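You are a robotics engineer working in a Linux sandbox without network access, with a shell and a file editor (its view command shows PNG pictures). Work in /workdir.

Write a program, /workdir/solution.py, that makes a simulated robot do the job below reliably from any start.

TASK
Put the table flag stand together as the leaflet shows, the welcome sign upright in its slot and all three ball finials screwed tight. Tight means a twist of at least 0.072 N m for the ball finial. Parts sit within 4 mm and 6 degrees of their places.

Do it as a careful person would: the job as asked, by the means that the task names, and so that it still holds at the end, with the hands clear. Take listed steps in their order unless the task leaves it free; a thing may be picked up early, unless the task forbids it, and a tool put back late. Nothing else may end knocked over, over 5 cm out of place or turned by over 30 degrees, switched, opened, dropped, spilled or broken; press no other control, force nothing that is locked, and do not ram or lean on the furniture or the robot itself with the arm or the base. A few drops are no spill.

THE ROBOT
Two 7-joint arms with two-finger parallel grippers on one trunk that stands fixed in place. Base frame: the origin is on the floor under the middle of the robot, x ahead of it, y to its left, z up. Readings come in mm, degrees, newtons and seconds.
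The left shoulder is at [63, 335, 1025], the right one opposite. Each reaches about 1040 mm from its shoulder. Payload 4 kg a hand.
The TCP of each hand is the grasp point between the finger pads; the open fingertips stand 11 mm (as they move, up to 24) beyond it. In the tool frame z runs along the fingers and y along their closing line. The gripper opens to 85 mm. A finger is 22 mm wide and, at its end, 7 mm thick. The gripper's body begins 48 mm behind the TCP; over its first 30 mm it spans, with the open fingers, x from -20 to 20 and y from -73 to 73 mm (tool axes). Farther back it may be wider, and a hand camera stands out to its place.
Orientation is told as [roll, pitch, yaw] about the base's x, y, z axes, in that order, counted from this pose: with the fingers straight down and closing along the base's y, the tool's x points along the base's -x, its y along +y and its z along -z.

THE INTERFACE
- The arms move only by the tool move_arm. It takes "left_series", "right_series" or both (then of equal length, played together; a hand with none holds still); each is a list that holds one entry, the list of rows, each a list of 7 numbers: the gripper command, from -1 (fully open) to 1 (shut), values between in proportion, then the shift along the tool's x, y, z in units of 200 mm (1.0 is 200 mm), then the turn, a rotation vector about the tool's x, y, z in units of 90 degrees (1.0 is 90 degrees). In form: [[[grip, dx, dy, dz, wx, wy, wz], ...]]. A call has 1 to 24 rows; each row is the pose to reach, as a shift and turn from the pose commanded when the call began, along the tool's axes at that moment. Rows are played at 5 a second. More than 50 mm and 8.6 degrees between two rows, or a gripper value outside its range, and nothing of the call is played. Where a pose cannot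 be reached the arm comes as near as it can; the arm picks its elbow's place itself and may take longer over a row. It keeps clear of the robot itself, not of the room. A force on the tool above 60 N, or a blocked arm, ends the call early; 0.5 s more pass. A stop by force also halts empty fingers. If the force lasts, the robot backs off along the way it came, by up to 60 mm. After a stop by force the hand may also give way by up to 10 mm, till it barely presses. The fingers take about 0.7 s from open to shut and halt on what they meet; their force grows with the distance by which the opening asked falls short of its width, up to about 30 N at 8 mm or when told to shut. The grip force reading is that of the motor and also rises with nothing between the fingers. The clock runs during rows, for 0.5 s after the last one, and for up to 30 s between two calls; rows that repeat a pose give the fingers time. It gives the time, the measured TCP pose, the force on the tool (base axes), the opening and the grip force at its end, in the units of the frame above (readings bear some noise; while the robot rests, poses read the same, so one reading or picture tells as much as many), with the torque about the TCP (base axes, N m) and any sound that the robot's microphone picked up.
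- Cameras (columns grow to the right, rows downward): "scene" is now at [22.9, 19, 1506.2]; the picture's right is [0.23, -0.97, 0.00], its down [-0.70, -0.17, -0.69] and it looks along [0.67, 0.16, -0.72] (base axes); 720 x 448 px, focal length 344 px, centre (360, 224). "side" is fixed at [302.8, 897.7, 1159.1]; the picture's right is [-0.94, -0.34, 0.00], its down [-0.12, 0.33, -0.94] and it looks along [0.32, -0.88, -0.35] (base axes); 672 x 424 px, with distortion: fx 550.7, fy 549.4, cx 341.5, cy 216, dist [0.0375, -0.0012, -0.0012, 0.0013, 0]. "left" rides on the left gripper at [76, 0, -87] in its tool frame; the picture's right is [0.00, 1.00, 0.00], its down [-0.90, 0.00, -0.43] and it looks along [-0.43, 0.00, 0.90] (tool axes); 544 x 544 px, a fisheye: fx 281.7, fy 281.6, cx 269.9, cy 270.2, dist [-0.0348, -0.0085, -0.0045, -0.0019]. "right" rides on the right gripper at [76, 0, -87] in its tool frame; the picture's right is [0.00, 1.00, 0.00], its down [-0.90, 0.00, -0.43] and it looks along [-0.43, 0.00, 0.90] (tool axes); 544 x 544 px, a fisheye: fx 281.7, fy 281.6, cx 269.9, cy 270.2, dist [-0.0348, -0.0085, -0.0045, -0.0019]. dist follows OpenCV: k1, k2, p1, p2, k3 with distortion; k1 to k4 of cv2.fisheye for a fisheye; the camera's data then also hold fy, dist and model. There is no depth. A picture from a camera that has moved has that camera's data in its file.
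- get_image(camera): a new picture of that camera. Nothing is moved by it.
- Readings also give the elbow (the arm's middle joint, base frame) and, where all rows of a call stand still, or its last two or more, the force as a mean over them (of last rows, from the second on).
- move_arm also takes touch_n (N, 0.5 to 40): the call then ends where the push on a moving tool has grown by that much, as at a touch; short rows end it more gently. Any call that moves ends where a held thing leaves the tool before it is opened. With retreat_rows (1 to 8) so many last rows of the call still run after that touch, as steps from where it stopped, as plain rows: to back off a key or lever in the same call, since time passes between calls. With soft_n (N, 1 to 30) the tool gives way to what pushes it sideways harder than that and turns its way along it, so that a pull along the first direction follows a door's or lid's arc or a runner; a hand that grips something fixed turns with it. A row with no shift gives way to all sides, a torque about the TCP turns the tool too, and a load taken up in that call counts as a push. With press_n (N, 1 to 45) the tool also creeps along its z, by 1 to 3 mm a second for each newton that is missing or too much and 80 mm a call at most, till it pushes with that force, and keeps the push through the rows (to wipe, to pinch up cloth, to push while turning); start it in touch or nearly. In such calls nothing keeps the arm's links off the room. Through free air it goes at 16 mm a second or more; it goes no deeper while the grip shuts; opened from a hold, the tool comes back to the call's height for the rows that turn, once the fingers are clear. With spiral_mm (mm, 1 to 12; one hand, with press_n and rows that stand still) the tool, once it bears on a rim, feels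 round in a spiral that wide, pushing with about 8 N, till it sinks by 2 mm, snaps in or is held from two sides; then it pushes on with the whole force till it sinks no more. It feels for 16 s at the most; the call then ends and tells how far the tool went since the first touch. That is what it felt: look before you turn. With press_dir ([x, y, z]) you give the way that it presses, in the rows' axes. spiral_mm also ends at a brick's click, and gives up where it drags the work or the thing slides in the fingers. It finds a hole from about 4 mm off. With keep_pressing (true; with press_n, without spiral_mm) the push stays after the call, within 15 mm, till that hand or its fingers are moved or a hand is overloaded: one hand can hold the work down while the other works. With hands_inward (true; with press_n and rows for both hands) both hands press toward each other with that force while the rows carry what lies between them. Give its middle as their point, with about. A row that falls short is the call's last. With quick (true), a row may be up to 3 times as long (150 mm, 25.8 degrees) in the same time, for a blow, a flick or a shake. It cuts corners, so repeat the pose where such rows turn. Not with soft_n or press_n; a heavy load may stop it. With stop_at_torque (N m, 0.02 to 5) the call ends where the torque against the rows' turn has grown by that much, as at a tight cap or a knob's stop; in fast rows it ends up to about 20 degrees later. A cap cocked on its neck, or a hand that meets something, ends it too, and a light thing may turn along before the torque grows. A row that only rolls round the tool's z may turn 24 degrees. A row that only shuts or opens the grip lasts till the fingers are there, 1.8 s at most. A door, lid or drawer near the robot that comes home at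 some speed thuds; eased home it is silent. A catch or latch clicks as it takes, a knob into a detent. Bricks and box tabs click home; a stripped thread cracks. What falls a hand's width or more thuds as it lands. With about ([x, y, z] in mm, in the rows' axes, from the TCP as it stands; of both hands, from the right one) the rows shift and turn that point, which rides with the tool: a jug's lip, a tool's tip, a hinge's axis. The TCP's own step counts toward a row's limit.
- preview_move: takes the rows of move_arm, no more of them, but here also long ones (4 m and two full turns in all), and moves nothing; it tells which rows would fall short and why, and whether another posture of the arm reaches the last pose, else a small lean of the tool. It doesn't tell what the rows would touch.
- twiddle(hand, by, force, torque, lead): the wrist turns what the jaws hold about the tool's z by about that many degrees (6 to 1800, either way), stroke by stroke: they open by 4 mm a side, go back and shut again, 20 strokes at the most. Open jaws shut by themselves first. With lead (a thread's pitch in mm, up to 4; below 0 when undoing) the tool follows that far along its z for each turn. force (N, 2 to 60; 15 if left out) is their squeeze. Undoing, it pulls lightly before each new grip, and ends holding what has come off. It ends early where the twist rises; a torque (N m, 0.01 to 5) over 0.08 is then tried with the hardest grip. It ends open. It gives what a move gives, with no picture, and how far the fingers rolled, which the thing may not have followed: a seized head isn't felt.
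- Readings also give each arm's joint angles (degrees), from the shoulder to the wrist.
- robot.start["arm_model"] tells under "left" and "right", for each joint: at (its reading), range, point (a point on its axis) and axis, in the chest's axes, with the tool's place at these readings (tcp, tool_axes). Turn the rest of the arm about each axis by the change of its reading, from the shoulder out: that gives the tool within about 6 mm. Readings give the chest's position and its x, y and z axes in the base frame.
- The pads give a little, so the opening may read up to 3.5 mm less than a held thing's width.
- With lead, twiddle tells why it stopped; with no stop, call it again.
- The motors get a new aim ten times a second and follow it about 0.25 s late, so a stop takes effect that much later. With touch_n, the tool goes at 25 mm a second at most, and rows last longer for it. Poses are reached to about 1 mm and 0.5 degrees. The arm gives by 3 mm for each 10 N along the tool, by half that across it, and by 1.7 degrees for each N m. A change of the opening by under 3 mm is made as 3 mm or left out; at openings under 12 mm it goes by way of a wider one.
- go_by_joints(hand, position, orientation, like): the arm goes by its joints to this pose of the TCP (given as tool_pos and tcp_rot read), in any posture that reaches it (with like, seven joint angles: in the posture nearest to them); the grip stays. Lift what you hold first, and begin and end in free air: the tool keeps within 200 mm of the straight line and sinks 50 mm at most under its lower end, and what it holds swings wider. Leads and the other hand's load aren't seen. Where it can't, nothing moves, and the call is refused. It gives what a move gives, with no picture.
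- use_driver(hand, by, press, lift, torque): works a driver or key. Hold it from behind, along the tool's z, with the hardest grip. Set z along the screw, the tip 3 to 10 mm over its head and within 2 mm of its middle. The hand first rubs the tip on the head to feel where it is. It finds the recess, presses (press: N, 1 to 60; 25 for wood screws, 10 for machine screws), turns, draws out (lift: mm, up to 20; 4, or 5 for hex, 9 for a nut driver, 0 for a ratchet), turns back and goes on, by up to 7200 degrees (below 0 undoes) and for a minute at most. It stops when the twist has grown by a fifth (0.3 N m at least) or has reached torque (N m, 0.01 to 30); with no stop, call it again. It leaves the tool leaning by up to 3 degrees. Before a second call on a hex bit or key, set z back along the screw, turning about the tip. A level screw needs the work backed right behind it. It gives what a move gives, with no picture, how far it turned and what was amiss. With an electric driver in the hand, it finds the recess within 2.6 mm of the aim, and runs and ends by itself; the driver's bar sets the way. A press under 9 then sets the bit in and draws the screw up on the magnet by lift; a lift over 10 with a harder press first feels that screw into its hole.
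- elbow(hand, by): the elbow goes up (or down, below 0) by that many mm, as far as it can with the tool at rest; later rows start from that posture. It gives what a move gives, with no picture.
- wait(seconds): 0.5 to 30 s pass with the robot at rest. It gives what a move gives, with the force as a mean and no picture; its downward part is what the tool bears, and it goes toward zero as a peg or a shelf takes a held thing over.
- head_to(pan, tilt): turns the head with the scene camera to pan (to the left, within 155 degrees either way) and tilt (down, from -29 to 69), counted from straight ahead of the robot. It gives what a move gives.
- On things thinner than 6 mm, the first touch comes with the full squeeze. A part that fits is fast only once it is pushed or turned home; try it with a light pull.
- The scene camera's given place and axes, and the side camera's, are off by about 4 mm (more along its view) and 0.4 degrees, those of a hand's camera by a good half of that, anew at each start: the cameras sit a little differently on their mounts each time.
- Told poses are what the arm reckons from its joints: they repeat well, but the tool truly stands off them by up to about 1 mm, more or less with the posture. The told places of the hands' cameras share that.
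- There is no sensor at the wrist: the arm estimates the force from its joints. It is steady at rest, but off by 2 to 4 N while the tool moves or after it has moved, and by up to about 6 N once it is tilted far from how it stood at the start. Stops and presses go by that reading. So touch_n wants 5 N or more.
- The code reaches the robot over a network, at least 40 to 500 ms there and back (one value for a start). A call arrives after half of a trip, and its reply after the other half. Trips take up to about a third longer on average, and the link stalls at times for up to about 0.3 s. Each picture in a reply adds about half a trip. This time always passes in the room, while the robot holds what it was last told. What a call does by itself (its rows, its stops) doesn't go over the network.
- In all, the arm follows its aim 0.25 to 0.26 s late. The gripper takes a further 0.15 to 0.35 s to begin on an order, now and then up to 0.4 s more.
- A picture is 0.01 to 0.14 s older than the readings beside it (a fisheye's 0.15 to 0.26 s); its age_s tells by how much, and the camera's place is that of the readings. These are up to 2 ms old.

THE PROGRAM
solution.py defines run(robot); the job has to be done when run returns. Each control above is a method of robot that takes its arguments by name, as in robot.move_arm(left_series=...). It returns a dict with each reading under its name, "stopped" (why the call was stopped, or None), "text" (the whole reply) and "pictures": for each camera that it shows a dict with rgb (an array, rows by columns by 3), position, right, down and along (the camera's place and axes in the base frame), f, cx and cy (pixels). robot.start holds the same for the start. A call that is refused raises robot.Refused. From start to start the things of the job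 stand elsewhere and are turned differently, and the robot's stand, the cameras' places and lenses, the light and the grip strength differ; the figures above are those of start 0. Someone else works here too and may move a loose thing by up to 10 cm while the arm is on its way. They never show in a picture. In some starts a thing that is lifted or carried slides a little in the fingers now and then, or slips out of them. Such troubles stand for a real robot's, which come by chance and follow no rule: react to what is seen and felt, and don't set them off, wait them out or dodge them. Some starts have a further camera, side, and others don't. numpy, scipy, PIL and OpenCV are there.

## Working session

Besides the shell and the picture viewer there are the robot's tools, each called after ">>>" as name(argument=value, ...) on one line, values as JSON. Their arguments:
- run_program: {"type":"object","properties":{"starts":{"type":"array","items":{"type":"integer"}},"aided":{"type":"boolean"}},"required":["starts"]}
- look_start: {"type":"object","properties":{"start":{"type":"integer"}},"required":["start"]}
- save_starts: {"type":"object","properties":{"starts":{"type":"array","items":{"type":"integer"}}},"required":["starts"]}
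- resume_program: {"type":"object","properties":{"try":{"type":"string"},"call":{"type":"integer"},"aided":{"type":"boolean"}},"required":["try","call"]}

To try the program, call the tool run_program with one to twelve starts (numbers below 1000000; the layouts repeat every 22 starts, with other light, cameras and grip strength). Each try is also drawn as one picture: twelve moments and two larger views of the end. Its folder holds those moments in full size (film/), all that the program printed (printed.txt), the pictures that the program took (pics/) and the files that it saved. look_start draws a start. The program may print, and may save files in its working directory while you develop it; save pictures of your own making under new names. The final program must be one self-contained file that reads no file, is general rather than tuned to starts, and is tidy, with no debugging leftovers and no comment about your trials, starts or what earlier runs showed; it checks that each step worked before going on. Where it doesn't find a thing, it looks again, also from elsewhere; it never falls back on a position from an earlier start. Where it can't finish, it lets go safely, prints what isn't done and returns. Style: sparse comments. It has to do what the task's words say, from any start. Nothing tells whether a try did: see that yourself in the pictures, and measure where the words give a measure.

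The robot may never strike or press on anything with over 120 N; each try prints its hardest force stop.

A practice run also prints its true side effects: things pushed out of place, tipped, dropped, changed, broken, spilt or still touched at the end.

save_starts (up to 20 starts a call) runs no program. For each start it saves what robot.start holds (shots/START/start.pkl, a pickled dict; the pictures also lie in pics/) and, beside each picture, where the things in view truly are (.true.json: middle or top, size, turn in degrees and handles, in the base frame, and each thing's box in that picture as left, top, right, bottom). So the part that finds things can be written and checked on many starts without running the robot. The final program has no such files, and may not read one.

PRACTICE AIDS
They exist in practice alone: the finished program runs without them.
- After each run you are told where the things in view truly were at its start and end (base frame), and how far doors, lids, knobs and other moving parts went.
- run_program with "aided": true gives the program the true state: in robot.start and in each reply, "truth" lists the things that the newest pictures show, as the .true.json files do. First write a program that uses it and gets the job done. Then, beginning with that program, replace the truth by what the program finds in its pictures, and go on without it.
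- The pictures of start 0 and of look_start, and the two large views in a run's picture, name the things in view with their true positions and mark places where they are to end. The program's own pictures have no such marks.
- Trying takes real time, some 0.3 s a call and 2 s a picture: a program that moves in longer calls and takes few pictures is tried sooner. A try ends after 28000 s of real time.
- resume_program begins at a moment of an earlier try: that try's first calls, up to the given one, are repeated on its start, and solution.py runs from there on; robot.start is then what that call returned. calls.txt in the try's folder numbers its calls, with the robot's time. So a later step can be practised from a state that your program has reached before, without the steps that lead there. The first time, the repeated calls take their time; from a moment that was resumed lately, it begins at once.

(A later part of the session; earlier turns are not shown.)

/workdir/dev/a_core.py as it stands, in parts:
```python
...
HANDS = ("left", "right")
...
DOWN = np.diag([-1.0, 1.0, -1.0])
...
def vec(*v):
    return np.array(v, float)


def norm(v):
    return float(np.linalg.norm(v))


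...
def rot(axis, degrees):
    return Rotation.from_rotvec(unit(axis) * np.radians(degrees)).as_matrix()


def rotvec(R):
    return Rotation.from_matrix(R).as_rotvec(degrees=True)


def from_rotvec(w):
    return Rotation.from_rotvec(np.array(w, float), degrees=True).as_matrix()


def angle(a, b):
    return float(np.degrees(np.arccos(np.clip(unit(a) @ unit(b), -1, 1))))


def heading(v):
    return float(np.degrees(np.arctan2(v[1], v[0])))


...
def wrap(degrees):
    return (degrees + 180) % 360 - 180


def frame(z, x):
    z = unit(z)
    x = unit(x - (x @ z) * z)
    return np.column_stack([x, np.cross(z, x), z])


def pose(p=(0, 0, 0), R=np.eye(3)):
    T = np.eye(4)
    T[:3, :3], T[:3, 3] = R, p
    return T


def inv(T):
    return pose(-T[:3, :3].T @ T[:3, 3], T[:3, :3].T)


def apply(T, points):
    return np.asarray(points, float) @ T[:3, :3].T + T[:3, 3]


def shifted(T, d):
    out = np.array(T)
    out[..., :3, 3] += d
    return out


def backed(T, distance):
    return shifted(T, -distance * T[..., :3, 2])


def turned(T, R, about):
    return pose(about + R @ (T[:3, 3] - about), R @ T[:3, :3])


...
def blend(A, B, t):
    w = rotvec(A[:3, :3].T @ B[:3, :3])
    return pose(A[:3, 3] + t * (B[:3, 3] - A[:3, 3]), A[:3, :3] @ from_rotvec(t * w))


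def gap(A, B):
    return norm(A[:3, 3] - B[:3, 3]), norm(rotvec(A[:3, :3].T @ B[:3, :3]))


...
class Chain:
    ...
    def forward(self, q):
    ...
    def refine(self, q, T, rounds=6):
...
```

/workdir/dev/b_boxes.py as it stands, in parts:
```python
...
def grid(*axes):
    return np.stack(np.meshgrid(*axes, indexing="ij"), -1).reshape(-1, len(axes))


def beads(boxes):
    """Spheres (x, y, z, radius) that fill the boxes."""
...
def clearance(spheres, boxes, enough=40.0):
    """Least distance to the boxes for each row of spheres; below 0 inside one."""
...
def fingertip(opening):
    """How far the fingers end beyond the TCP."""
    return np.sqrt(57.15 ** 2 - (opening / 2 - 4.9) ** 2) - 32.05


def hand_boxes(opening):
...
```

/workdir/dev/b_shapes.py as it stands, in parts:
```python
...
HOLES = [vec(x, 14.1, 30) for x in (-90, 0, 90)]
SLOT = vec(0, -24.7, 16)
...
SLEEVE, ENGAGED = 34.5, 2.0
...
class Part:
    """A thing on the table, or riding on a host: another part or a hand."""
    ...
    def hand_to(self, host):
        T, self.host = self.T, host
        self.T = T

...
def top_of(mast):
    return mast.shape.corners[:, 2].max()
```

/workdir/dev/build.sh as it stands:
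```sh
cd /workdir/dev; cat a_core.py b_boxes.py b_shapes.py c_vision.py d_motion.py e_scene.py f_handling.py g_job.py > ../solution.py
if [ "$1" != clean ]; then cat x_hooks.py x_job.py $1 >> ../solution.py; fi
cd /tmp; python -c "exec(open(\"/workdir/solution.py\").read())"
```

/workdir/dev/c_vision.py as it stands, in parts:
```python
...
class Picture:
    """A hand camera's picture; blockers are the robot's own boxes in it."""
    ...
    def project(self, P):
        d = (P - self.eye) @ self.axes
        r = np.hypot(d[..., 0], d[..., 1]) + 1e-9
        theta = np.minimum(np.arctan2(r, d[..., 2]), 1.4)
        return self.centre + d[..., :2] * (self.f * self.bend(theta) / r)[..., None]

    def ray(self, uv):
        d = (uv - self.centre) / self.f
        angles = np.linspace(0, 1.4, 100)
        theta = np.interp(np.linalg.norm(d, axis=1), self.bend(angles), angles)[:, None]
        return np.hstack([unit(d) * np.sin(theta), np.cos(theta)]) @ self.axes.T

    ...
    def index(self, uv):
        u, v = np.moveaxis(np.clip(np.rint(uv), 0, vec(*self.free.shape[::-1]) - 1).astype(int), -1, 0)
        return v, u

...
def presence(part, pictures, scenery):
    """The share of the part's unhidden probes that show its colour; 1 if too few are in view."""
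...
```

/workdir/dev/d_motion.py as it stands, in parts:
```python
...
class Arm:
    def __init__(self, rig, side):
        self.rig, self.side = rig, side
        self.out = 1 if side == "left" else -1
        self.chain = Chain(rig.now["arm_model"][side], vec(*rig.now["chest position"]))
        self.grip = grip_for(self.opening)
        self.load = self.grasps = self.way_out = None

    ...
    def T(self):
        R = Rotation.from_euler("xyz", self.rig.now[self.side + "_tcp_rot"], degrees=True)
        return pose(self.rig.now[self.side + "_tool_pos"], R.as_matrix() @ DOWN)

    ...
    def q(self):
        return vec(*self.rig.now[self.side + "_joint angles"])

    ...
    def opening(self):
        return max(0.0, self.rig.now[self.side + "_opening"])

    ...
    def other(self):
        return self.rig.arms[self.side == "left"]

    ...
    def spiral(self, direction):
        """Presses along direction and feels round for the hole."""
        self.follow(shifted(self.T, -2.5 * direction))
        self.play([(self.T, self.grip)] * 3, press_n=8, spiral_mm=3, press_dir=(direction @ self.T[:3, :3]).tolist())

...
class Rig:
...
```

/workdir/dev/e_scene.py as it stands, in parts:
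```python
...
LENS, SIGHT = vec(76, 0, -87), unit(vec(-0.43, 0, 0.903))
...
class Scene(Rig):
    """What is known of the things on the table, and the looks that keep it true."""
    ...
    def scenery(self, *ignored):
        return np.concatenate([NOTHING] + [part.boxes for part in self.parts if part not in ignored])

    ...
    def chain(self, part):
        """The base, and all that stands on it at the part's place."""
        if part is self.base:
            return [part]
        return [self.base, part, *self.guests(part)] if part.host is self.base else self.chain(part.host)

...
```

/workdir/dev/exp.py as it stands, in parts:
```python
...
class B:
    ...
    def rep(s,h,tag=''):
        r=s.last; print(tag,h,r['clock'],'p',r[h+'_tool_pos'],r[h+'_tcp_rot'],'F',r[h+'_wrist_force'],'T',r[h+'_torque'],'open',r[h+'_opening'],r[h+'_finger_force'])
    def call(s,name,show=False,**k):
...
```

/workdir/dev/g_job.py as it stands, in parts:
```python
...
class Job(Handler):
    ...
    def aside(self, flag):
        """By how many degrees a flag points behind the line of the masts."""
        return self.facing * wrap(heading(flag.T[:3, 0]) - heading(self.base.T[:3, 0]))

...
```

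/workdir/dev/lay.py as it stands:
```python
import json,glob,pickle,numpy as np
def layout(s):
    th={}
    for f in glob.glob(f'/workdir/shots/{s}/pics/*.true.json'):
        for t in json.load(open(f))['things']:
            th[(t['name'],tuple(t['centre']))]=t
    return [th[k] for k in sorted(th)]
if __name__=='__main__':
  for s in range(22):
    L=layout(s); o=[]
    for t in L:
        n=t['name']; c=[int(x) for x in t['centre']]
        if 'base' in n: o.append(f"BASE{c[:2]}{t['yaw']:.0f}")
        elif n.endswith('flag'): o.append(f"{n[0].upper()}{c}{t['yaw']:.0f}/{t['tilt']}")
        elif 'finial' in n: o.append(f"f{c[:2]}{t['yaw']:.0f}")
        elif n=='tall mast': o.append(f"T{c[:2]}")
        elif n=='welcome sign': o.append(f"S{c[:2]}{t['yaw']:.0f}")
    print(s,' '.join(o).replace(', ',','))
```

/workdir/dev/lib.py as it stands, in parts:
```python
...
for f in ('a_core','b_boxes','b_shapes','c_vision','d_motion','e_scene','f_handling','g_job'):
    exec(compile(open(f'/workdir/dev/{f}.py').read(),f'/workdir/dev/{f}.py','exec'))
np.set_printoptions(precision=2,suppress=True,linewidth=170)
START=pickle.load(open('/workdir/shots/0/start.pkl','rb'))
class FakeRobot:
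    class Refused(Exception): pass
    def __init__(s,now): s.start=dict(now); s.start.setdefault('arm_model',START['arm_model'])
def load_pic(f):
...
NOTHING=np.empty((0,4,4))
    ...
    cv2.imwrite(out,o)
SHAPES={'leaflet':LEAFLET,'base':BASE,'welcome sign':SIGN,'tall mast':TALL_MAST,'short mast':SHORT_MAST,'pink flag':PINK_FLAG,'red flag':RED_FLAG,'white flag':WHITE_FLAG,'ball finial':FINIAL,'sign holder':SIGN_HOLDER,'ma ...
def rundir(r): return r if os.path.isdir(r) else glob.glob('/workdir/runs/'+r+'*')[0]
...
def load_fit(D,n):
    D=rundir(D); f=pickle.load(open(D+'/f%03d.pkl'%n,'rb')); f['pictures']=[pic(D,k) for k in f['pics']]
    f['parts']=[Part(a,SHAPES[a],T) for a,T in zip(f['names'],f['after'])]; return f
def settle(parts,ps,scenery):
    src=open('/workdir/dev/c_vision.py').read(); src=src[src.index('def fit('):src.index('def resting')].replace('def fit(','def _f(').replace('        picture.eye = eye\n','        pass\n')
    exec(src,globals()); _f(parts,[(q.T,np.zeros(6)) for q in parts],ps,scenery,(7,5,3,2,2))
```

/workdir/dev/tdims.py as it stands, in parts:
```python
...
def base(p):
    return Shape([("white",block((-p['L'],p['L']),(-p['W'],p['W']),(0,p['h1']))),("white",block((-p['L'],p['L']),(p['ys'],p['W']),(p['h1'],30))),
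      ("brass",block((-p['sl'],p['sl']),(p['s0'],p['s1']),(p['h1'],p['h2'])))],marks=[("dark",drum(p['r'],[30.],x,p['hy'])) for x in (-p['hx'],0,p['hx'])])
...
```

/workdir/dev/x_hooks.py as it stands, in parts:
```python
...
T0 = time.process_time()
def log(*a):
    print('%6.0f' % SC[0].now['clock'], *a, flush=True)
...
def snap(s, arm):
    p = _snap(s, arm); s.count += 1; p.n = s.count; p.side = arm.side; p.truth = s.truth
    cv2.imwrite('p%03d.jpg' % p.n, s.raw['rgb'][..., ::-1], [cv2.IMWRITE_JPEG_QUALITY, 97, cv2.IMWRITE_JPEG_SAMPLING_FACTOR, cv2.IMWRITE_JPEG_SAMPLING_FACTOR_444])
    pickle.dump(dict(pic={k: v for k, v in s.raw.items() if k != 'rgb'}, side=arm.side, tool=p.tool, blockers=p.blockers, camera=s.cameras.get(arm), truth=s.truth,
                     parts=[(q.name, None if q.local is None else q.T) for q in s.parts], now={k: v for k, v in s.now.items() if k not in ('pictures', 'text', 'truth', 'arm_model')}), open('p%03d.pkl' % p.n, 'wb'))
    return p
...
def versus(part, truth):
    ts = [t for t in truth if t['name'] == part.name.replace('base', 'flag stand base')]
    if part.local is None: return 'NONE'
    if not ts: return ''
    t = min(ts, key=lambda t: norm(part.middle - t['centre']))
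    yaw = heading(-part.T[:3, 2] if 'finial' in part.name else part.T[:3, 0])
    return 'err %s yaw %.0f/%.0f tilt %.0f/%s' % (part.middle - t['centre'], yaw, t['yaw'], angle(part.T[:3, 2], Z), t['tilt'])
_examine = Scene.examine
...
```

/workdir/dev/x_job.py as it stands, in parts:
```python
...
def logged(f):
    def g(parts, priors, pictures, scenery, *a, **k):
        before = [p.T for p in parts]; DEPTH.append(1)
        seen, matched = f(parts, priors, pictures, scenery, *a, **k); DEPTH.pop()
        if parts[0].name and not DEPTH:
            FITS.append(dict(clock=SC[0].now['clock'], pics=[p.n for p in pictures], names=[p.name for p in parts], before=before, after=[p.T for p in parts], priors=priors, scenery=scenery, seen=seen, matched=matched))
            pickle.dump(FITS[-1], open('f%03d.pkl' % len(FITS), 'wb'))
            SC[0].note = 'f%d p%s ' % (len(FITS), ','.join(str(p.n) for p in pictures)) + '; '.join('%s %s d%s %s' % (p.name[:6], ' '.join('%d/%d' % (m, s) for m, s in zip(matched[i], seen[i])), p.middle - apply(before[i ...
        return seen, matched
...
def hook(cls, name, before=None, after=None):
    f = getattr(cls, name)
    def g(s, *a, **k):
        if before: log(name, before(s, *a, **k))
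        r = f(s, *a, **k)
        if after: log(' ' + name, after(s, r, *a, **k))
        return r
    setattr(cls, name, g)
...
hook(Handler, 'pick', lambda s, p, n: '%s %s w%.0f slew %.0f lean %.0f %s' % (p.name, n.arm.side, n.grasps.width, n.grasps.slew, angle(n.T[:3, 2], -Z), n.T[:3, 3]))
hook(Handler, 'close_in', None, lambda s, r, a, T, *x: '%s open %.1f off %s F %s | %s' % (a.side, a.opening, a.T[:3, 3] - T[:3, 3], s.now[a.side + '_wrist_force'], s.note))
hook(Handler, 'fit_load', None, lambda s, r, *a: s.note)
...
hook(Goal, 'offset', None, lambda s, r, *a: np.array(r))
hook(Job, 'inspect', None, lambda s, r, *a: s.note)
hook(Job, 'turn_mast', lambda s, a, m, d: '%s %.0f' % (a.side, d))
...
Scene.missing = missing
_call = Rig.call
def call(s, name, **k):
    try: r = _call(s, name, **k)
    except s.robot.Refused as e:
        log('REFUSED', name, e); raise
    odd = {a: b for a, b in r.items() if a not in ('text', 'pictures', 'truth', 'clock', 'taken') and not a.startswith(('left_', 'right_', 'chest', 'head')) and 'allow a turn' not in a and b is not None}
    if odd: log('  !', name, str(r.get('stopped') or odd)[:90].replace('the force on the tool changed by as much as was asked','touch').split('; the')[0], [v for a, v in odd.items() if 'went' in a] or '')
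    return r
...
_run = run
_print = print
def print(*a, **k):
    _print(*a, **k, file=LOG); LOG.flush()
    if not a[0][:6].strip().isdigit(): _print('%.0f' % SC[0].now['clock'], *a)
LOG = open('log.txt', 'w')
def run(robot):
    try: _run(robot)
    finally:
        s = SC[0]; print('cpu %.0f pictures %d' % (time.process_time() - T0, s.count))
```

```bash
cd /workdir/dev; cat > sim.py <<'E'
# crude offline stand-in: python sim.py layout [base=dx,dy,yaw] [drop=name]
from lib import *
from lay import layout
RAW=START['pictures']['left']
COL={k:v for k,v in dict(wood=(0,0,0),white=(-.14,-.18,.1),brass=(.15,.58,-.3),red=(.75,-.06,-1),pink=(.28,-.33,-.5),blue=(-.46,-.5,-.7),dark=(-.14,-.18,-1.6),board=(.01,.08,.25),peg=(.01,.05,-.4)).items()}
def colour(n):
    a,b,l=COL[n]; g=np.log(130)+l; return np.exp([g+a+.17,g,g-b-.24])-6
def world(s):
    out=[]
    for t in layout(s):
        n=t['name'].replace('flag stand ',''); c=vec(*t['centre']); R=rot(Z,t['yaw'])
        if n not in SHAPES: continue
        sh=SHAPES[n]
        if n=='leaflet': T=pose(c-R@vec(0,67,0),R); T[2,3]=740
        else:
            if n.endswith('flag'): R=R@rot(X,t['tilt'])
            if 'finial' in n: R=R@rot(Z,180)@rot(Y,88)
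            if n=='mast holder': R=R@rot(Z,90)
            T=pose(c-R@sh.middle,R)
        out.append(Part(n,sh,T))
    return out
def cloud(sh,memo={}):
    if id(sh) not in memo:
        r=np.random.default_rng(0); o=[]
        for _,V in sh.solids:
            a,b,c=V[r.integers(len(V),size=(3,2500))]; t,u=r.random((2,2500,1)); o+=[V,a+t*(b-a),a+t*(b-a)+u*(c-a-t*(b-a))]
        memo[id(sh)]=np.vstack(o)
    return memo[id(sh)]
class Hand:
    def __init__(s,side):
        s.side=side; s.chain=Chain(START['arm_model'][side],vec(*START['chest position'])); s.q=vec(*START[side+'_joint angles']); s.opening=85.; s.held=None; s.mode=None
    @property
    def T(s): p,R=s.chain.forward(s.q[None])[:2]; return pose(p[0],R[0])
class Sim:
    class Refused(Exception): pass
    def __init__(s,n,opts):
        s.parts=world(n); s.hands={k:Hand(k) for k in HANDS}; s.clock=0; s.opts=opts; s.base=s.named('base')[0]; s.rng=np.random.default_rng(n)
        s.err={k:s.rng.normal(0,.7,3) for k in HANDS}; s.tight={}
        s.start={**START,**s.reply()}; s.cam=None
    def named(s,n): return [p for p in s.parts if n in p.name]
    def reply(s,stopped=None):
        r=dict(clock=s.clock,stopped=stopped)
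        for k,h in s.hands.items():
            T=h.T; r.update({k+'_tool_pos':list(T[:3,3]),k+'_tcp_rot':list(Rotation.from_matrix(T[:3,:3]@DOWN).as_euler('xyz',degrees=True)),k+'_joint angles':list(h.q),k+'_opening':h.opening,k+'_wrist_force':[0,0,0],k+'_torque':[0,0,0],k+'_finger_force':0})
        return r
    def wait(s,seconds): s.clock+=seconds+.5; return s.reply()
    def go_by_joints(s,hand,position,orientation,like):
        h=s.hands[hand]; s.clock+=1.5+np.abs(h.q-like).max()/25; h.q=vec(*like)
        if h.mode in('mast','screw','engaged'): print('SIM: travels while holding',h.mode)
        if 'base' in s.opts and norm(h.T[:3,3]-s.base.T[:3,3])<float(s.opts.get('near',200)):
            d=eval(s.opts.pop('base')); s.base.T=shifted(turned(s.base.T,rot(Z,d[2]),s.base.T[:3,3]),(*d[:2],0)); print('SIM: base moved')
        if h.mode=='load' and s.opts.get('drop','?') in h.held.name and h.T[0,3]>600:
            s.opts.pop('drop'); s.release(h); h.opening=0; print('SIM: dropped'); return s.reply('the held thing left the tool')
        return s.reply()
    def seats(s,p):
        B=s.base; masts=[m for m in s.named(' mast') if m.host is B]
        if 'sign' in p.name: return [(B,SLOT-8*Z,8,1.5)]
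        if 'mast' in p.name: return [(B,h-21*Z,21,1.2) for h in HOLES]
        if 'flag' in p.name: return [(m,(top_of(m)-SLEEVE)*Z,62,2) for m in masts]
        return [(m,(top_of(m)-2)*Z,2,2) for m in masts]
    def seat(s,p):
        for host,at,depth,tol in s.seats(p):
            d=apply(inv(host.T),p.T[:3,3])-at
            if norm(d[:2])<8 and d[2]<depth and abs(p.T[2,2])>.9: return host,at,d[2],(norm(d[:2])<tol or d[2]<depth-4),depth
    def contact(s,h):
        if h.mode!='load': return False
        p=h.held; q=s.seat(p)
        if q and q[3] and 'finial' in p.name and q[2]<.3:
            p.host=q[0]; p.local=pose(q[1],frame(Z,q[0].T[:3,:3].T@p.T[:3,0])); h.mode='engaged'; h.z=h.T[2,3]; return False
        if q: return q[2]<-.2 or not q[3]
        return apply(p.T,p.shape.corners)[:,2].min()<739.5
    def release(s,h):
        p=h.held
        if h.mode=='load':
            q=s.seat(p); p.hand_to(None)
            if q and q[3] and 'finial' not in p.name:
                L=inv(q[0].T)@p.T; p.host=q[0]; p.local=pose(q[1],frame(Z*L[2,2],L[:3,0] if 'sign' not in p.name else X*L[0,0]))
            else:
                low=apply(p.T,p.shape.corners)[:,2].min()-740
                if low>5 or p.name.endswith(('mast','sign')):
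                    print('SIM: fell',p.name,low); R,z=p.shape.rests[2 if 'flag' in p.name else -1]; p.T=pose((560,np.clip(p.T[1,3],-250,400),740+z),rot(Z,s.rng.uniform(0,360))@R)
                    while clearance(beads(p.boxes)[None],np.concatenate([o.boxes for o in s.parts if o is not p]))[0]<15: p.T=shifted(p.T,(0,-20,0))
                else: p.T=shifted(p.T,-low*Z)
        h.held=h.mode=None
    def grip(s,h,want):
        if want>h.opening+.5:
            if h.held: s.release(h)
            h.opening=want
        elif want<h.opening-.5 and not h.held:
            for p in s.parts:
                if norm(p.middle-h.T[:3,3])>150 or p.name in('leaflet','base') or 'holder' in p.name or isinstance(p.host,Hand) and 'sign' not in p.name: continue
                best=None; c=backed(h.T,-15)[:3,3]
                for yaw in (range(-35,36,5) if not p.host else [0]):
                    T=turned(p.T,rot(Z,yaw),c); P=apply(inv(h.T)@T,cloud(p.shape)); tip=fingertip(h.opening)
                    P=P[(abs(P[:,0])<11)&(P[:,2]<tip+1)&(P[:,2]>tip-37)&(abs(P[:,1])<h.opening/2+3)]
                    if len(P)>5 and (best is None or np.ptp(P[:,1])+abs(yaw)/25<best[0]): best=(np.ptp(P[:,1])+abs(yaw)/25,np.ptp(P[:,1]),T,(P[:,1].max()+P[:,1].min())/2)
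                if best and best[1]>want:
                    h.opening=best[1]-.4; h.held=p
                    if not p.host or isinstance(p.host,Hand):
                        if p.host: p.host.held=p.host.mode=None; p.hand_to(None)
                        p.T=shifted(best[2],-best[3]*h.T[:3,1]); p.hand_to(h); h.mode='load'
                    else: h.mode='screw' if 'finial' in p.name else 'mast'
                    if abs(best[3])>2.5: print('SIM: off-centre grasp',p.name,best[3])
                    return
            h.opening=want
    def move_arm(s,left_series=None,right_series=None,**o):
        h=s.hands['left' if left_series else 'right']; rows=np.array((left_series or right_series)[0]); T0=last=h.T; s.clock+=.9
        if not 0<len(rows)<=24: raise ValueError('rows %d'%len(rows))
        if 'spiral_mm' in o:
            q=s.seat(h.held)
            if q: d=apply(q[0].T,q[1]+max(0,q[2]-5)*Z)-h.held.T[:3,3]; h.q=h.chain.refine(h.q[None],shifted(T0,d))[0][0]
            s.clock+=5; return s.reply('spiral')
        for r in rows:
            T=T0@pose(r[1:4]*200,from_rotvec(r[4:]*90)); d,a=gap(last,T)
            if d>50 or a>8.6: raise ValueError('row too long %.1f %.1f'%(d,a))
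            s.clock+=.2 if 'touch_n' not in o else max(.2,d/25); s.grip(h,(1-r[0])*42.5); n=int(d/.7)+1 if h.mode in('load','engaged') and d<6 else 1
            for k in range(n):
                q,A=h.q,h.T; h.q=h.chain.refine(q[None],blend(last,T,(k+1)/n))[0][0]
                if s.contact(h) and h.T[2,3]<A[2,3] or h.mode=='engaged' and h.T[2,3]<h.z-1:
                    h.q=q
                    if 'touch_n' in o: return s.reply('touch')
                turn=rotvec(h.T[:3,:3]@A[:3,:3].T)[2]; p=h.held
                if h.mode=='engaged': p.host.local[2,3]=9+max(0,h.T[2,3]-h.z)
                if h.mode=='screw' and any(x.held is p.host for x in s.hands.values()):
                    room=(p.local[2,3]-top_of(p.host)+7)/.8*360; go=max(turn,-room); p.local=p.local@pose(go/360*.8*Z,rot(Z,go)); turn-=go
                    s.tight[p]=s.tight.get(p,0)-turn
                    if s.tight[p]<60: turn=0
                if h.mode in('mast','screw'): m=p if h.mode=='mast' else p.host; m.local=m.local@pose(R=rot(Z,turn))
                if h.opening>80 and o.get('touch_n',0)>20: s.base.T=shifted(s.base.T,(h.T-A)[:3,3]*(1,1,0)*.93)
            last=T
        return s.reply()
    def get_image(s,camera):
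        h=s.hands[camera]; T=h.T; A=T[:3,:3]@np.column_stack([Y,np.cross(SIGHT,Y),SIGHT]); told=apply(T,LENS); eye=told+T[:3,:3]@s.err[camera]
        data={**{k:v for k,v in RAW.items() if k!='rgb'},'position':told,'right':A[:,0],'down':A[:,1],'along':A[:,2]}
        if s.cam is None:
            s.cam=Picture({**data,'rgb':np.zeros((544,544,3))},T,NOTHING); s.cam.axes=np.eye(3); s.rays=np.float32(s.cam.ray(grid(np.arange(544),np.arange(544))[:,::-1])).reshape(544,544,3)
        cam=s.cam; cam.axes,cam.eye=A,eye; rays=s.rays@np.float32(A.T); depth=(740-eye[2])/np.minimum(rays[...,2],-1e-3)
        im=np.where((depth<900)[...,None],colour('wood'),colour('white')*.7)
        things=[(p.T,c,V,k) for p in s.parts for k,L in enumerate((p.shape.solids,p.shape.marks)) for c,V in L if c!='crease']
        for x in s.hands.values(): things+=[(x.T,'dark',apply(B,grid((-1,1),(-1,1),(-1,1))*B[3,:3]),0) for B in hand_boxes(x.opening)[:11 if x is h else 13]]
        for P,c,V,mark in things:
            e=apply(inv(P),eye); W=(V-e)@frame(V.mean(0)-e,vec(.6,.5,.4))
            if W[:,2].min()<3 and c=='dark' or ((apply(P,V)-eye)@A[:,2]).max()<0: continue
            ring=V[cv2.convexHull(np.float32(100*W[:,:2]/np.maximum(W[:,2:],1)),returnPoints=False).ravel()]
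            ring=np.linspace(ring,np.roll(ring,-1,0),20,endpoint=False).transpose(1,0,2).reshape(-1,3)
            m=np.zeros((544,544),np.uint8); cv2.fillPoly(m,[np.int32(cam.project(apply(P,ring))*16)],255,cv2.LINE_AA,4); v,u=np.nonzero(m>190)
            if not len(v): continue
            R=np.eye(3) if len(V)!=8 or np.ptp(V[:,1])<100 or c!='white' or len(set(V[:,2].round(1)))<3 else rot(X,-25)
            way=rays[v,u]@P[:3,:3]@R+1e-9; lo,hi=((V@R).min(0)-e@R)/way,((V@R).max(0)-e@R)/way; t=np.minimum(lo,hi); d=t.max(1)-mark*(.3+.2*(c[0]=='-'))
            if len(V)>8 and not mark: d=np.maximum(d,np.minimum(d+4,np.abs((V.mean(0)-e)@way.T)-np.ptp(V[:,0])/2))
            k=d<depth[v,u]; depth[v[k],u[k]]=d[k]; name=c if c[0]!='-' else [p for p in s.parts if p.T is P or np.allclose(p.T,P)][0].shape.solids[0][0]
            im[v[k],u[k]]=colour(name)*(vec(.8,.72,1)[t.argmax(1)][k,None] if len(V)==8 and not (c=='white' and np.ptp(V[:,1])<5) else .9)
        data['rgb']=np.uint8(np.clip(cv2.GaussianBlur(im,(0,0),.7)+s.rng.normal(0,1.5,im.shape),0,255)); s.clock+=.3
        truth=[dict(name=p.name.replace('base','flag stand base'),centre=p.middle,yaw=heading(p.T[:3,0]),tilt=round(angle(p.T[:3,2],Z))) for p in s.parts]
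        return dict(pictures={camera:data},truth=truth)
if __name__=='__main__':
    n=int(sys.argv[1]); opts=dict(a.split('=') for a in sys.argv[2:]); D='/tmp/sim%d'%n; os.system('rm -rf %s; mkdir -p %s'%(D,D)); os.chdir(D)
    for f in ('x_hooks','x_job'): exec(compile(open(f'/workdir/dev/{f}.py').read(),f'/workdir/dev/{f}.py','exec'))
    robot=Sim(n,opts); run(robot)
    _print(n,'end',[(p.name[:5],p.host and p.host.name[:5],*([round(wrap(heading(p.T[:3,0])-heading(robot.base.T[:3,0])),1)] if 'flag' in p.name else []),*([round(robot.tight.get(p,0))] if 'fin' in p.name else [])) for p in robot.parts if p.name!='base' and p.name!='leaflet' and 'holder' not in p.name])
E
python - <<'E'
def sub(f,a,b):
    s=open(f).read(); assert s.count(a)==1,(f,a,s.count(a)); open(f,'w').write(s.replace(a,b))
def cut(f,a,b,new):
    s=open(f).read(); i=s.index(a); j=s.index(b,i) if b else len(s); open(f,'w').write(s[:i]+new+s[j:])
f='x_job.py'
cut(f,"hook(Job, 'inspect'","_call = Rig.call",'''hook(Scene, 'inspect', None, lambda s, r, *a: s.note)
hook(Scene, 'review', lambda s: '')
hook(Scene, 'lose', lambda s, p: p.name)
hook(Job, 'aim', lambda s, f, *a: '%s %s from %.0f' % (f.name, a, s.aside(f)))
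hook(Job, 'draw_base', lambda s: s.base.middle, lambda s, r: s.base.middle)
hook(Job, 'screwing_plan', None, lambda s, r, *a: (r[0].side, np.array(r[1]), r[2][0][:3, 3], 'lean %.0f' % angle(r[2][0][:3, 2], -Z)))
hook(Job, 'twist', None, lambda s, r, a, c, l, b, e: '%.0f open %.1f/%.1f grip %s/%s F %s T %s | F %s T %s' % (e - b, a.opening, a.other.opening, s.now[a.side + '_finger_force'], s.now[a.other.side + '_finger_force'], s.now[a.side + '_wrist_force'], s.now[a.side + '_torque'], s.now[a.other.side + '_wrist_force'], s.now[a.other.side + '_torque']))
_left = Job.thread_left
def thread_left(f):
    r = _left(f); log('  left %.2f' % r); return r
Job.thread_left = staticmethod(thread_left)
_absent = Scene.absent
def absent(s, part, pictures):
    v = presence(part, pictures, s.scenery(part))
    if v < 0.5: log('presence', part.name, '%.2f' % v, [p.n for p in pictures])
    return _absent(s, part, pictures)
Scene.absent = absent
''')
sub(f,"and 'allow a turn' not in a","and 'allow a turn' not in a and a != 'stops so far'")
sub(f,"names=[p.name for p in parts], before=before","names=[p.name for p in parts], hosts=[parts.index(p.host) if p.host in parts else None for p in parts], before=before")
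sub(f,"log('REFUSED', name, e); raise","log('REFUSED', name, e, np.array(k.get('position', 0)), np.array(k.get('like', 0)), 'from', np.array(s.now[k.get('hand', 'left') + '_joint angles'])); raise")
sub(f,"def run(robot):\n    try: _run(robot)","""class Enough(BaseException): pass
LIMIT, TROUBLES = 3000, 6
_steps = Job.steps
def steps(s):
    r = _steps(s); log('STEP', [x[0] for x in r], 'cpu %.0f' % (time.process_time() - T0))
    s.troubles = getattr(s, 'troubles', 0) + (s.daring > 0)
    if r and (s.now['clock'] > LIMIT or s.troubles > TROUBLES): raise Enough
    return r
Job.steps = steps
def run(robot):
    try: _run(robot)
    except Enough: print('stopped early')""")
f='x_hooks.py'
sub(f,"    return 'err %s yaw %.0f/%.0f tilt %.0f/%s'","    if part.name.endswith(('mast', 'finial')) and part.host: return 'err %s tilt %.0f/%s' % (part.middle - t['centre'], angle(part.T[:3, 2], Z), t['tilt'])\n    return 'err %s yaw %.0f/%.0f tilt %.0f/%s'")
sub(f,"parts=[(q.name, None if q.local is None else q.T) for q in s.parts],","parts=[(q.name, None if q.local is None else q.T) for q in s.parts], hosts=[s.parts.index(q.host) if q.host in s.parts else q.host and q.host.side for q in s.parts],")
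sub('lib.py',"f['parts']=[Part(a,SHAPES[a],T) for a,T in zip(f['names'],f['after'])]; return f","f['parts']=[Part(a,SHAPES[a],T) for a,T in zip(f['names'],f['after'])]\n    for p,h in zip(f['parts'],f.get('hosts',[])):\n        if h is not None: p.hand_to(f['parts'][h])\n    return f")
E
export OMP_NUM_THREADS=1 OPENBLAS_NUM_THREADS=1; (time timeout 550 python sim.py 7) 2>&1 | tail -20 & (timeout 550 python sim.py 12 2>&1 | tail -20); wait
```

```text
    ~~~~~~~~~~^^^^^^^^^^^^^^^^^^^^^^^^^^^^^^^^^^^^^^^^^^^^^^^^^^^^^^
  File "/workdir/dev/f_handling.py", line 312, in fetch
    return self.pick(part, plan)
           ~~~~~~~~~^^^^^^^^^^^^
  File "/workdir/dev/x_job.py", line 19, in g
    r = f(s, *a, **k)
  File "/workdir/dev/f_handling.py", line 164, in pick
    self.close_in(arm, T, grasps.width, grasps.shut)
    ~~~~~~~~~~~~~^^^^^^^^^^^^^^^^^^^^^^^^^^^^^^^^^^^
  File "/workdir/dev/x_job.py", line 20, in g
    if after: log(' ' + name, after(s, r, *a, **k))
                              ~~~~~^^^^^^^^^^^^^^^
  File "/workdir/dev/x_job.py", line 25, in <lambda>
    hook(Handler, 'close_in', None, lambda s, r, a, T, *x: '%s open %.1f off %s F %s | %s' % (a.side, a.opening, a.T[:3, 3] - T[:3, 3], s.now[a.side + '_wrist_force'], s.note))
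                                                                                                                                                                        ^^^^^^
AttributeError: 'Job' object has no attribute 'note'

real	0m44.698s
user	0m43.714s
sys	0m0.576s
Could not look the table over: the base isn't to be found
Could not look the table over: the base isn't to be found
Could not look the table over: the base isn't to be found
Could not look the table over: the base isn't to be found
Could not look the table over: the base isn't to be found
Could not look the table over: the base isn't to be found
Could not look the table over: the base isn't to be found
Not done: the welcome sign isn't mounted; the tall mast isn't mounted; the short mast isn't mounted; the short mast isn't mounted; the pink flag isn't mounted; the red flag isn't mounted; the white flag isn't mounted; the ball finial isn't mounted; the ball finial isn't mounted; the ball finial isn't mounted; a finial isn't tight; a finial isn't tight; a finial isn't tight
4821 cpu 309 pictures 503
12 end [('ball ', None, 0), ('ball ', None, 0), ('ball ', None, 0), ('pink ', None, -86.0), ('red f', None, -80.0), ('short', None), ('short', None), ('tall ', None), ('welco', None), ('white', None, -89.0)]
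```

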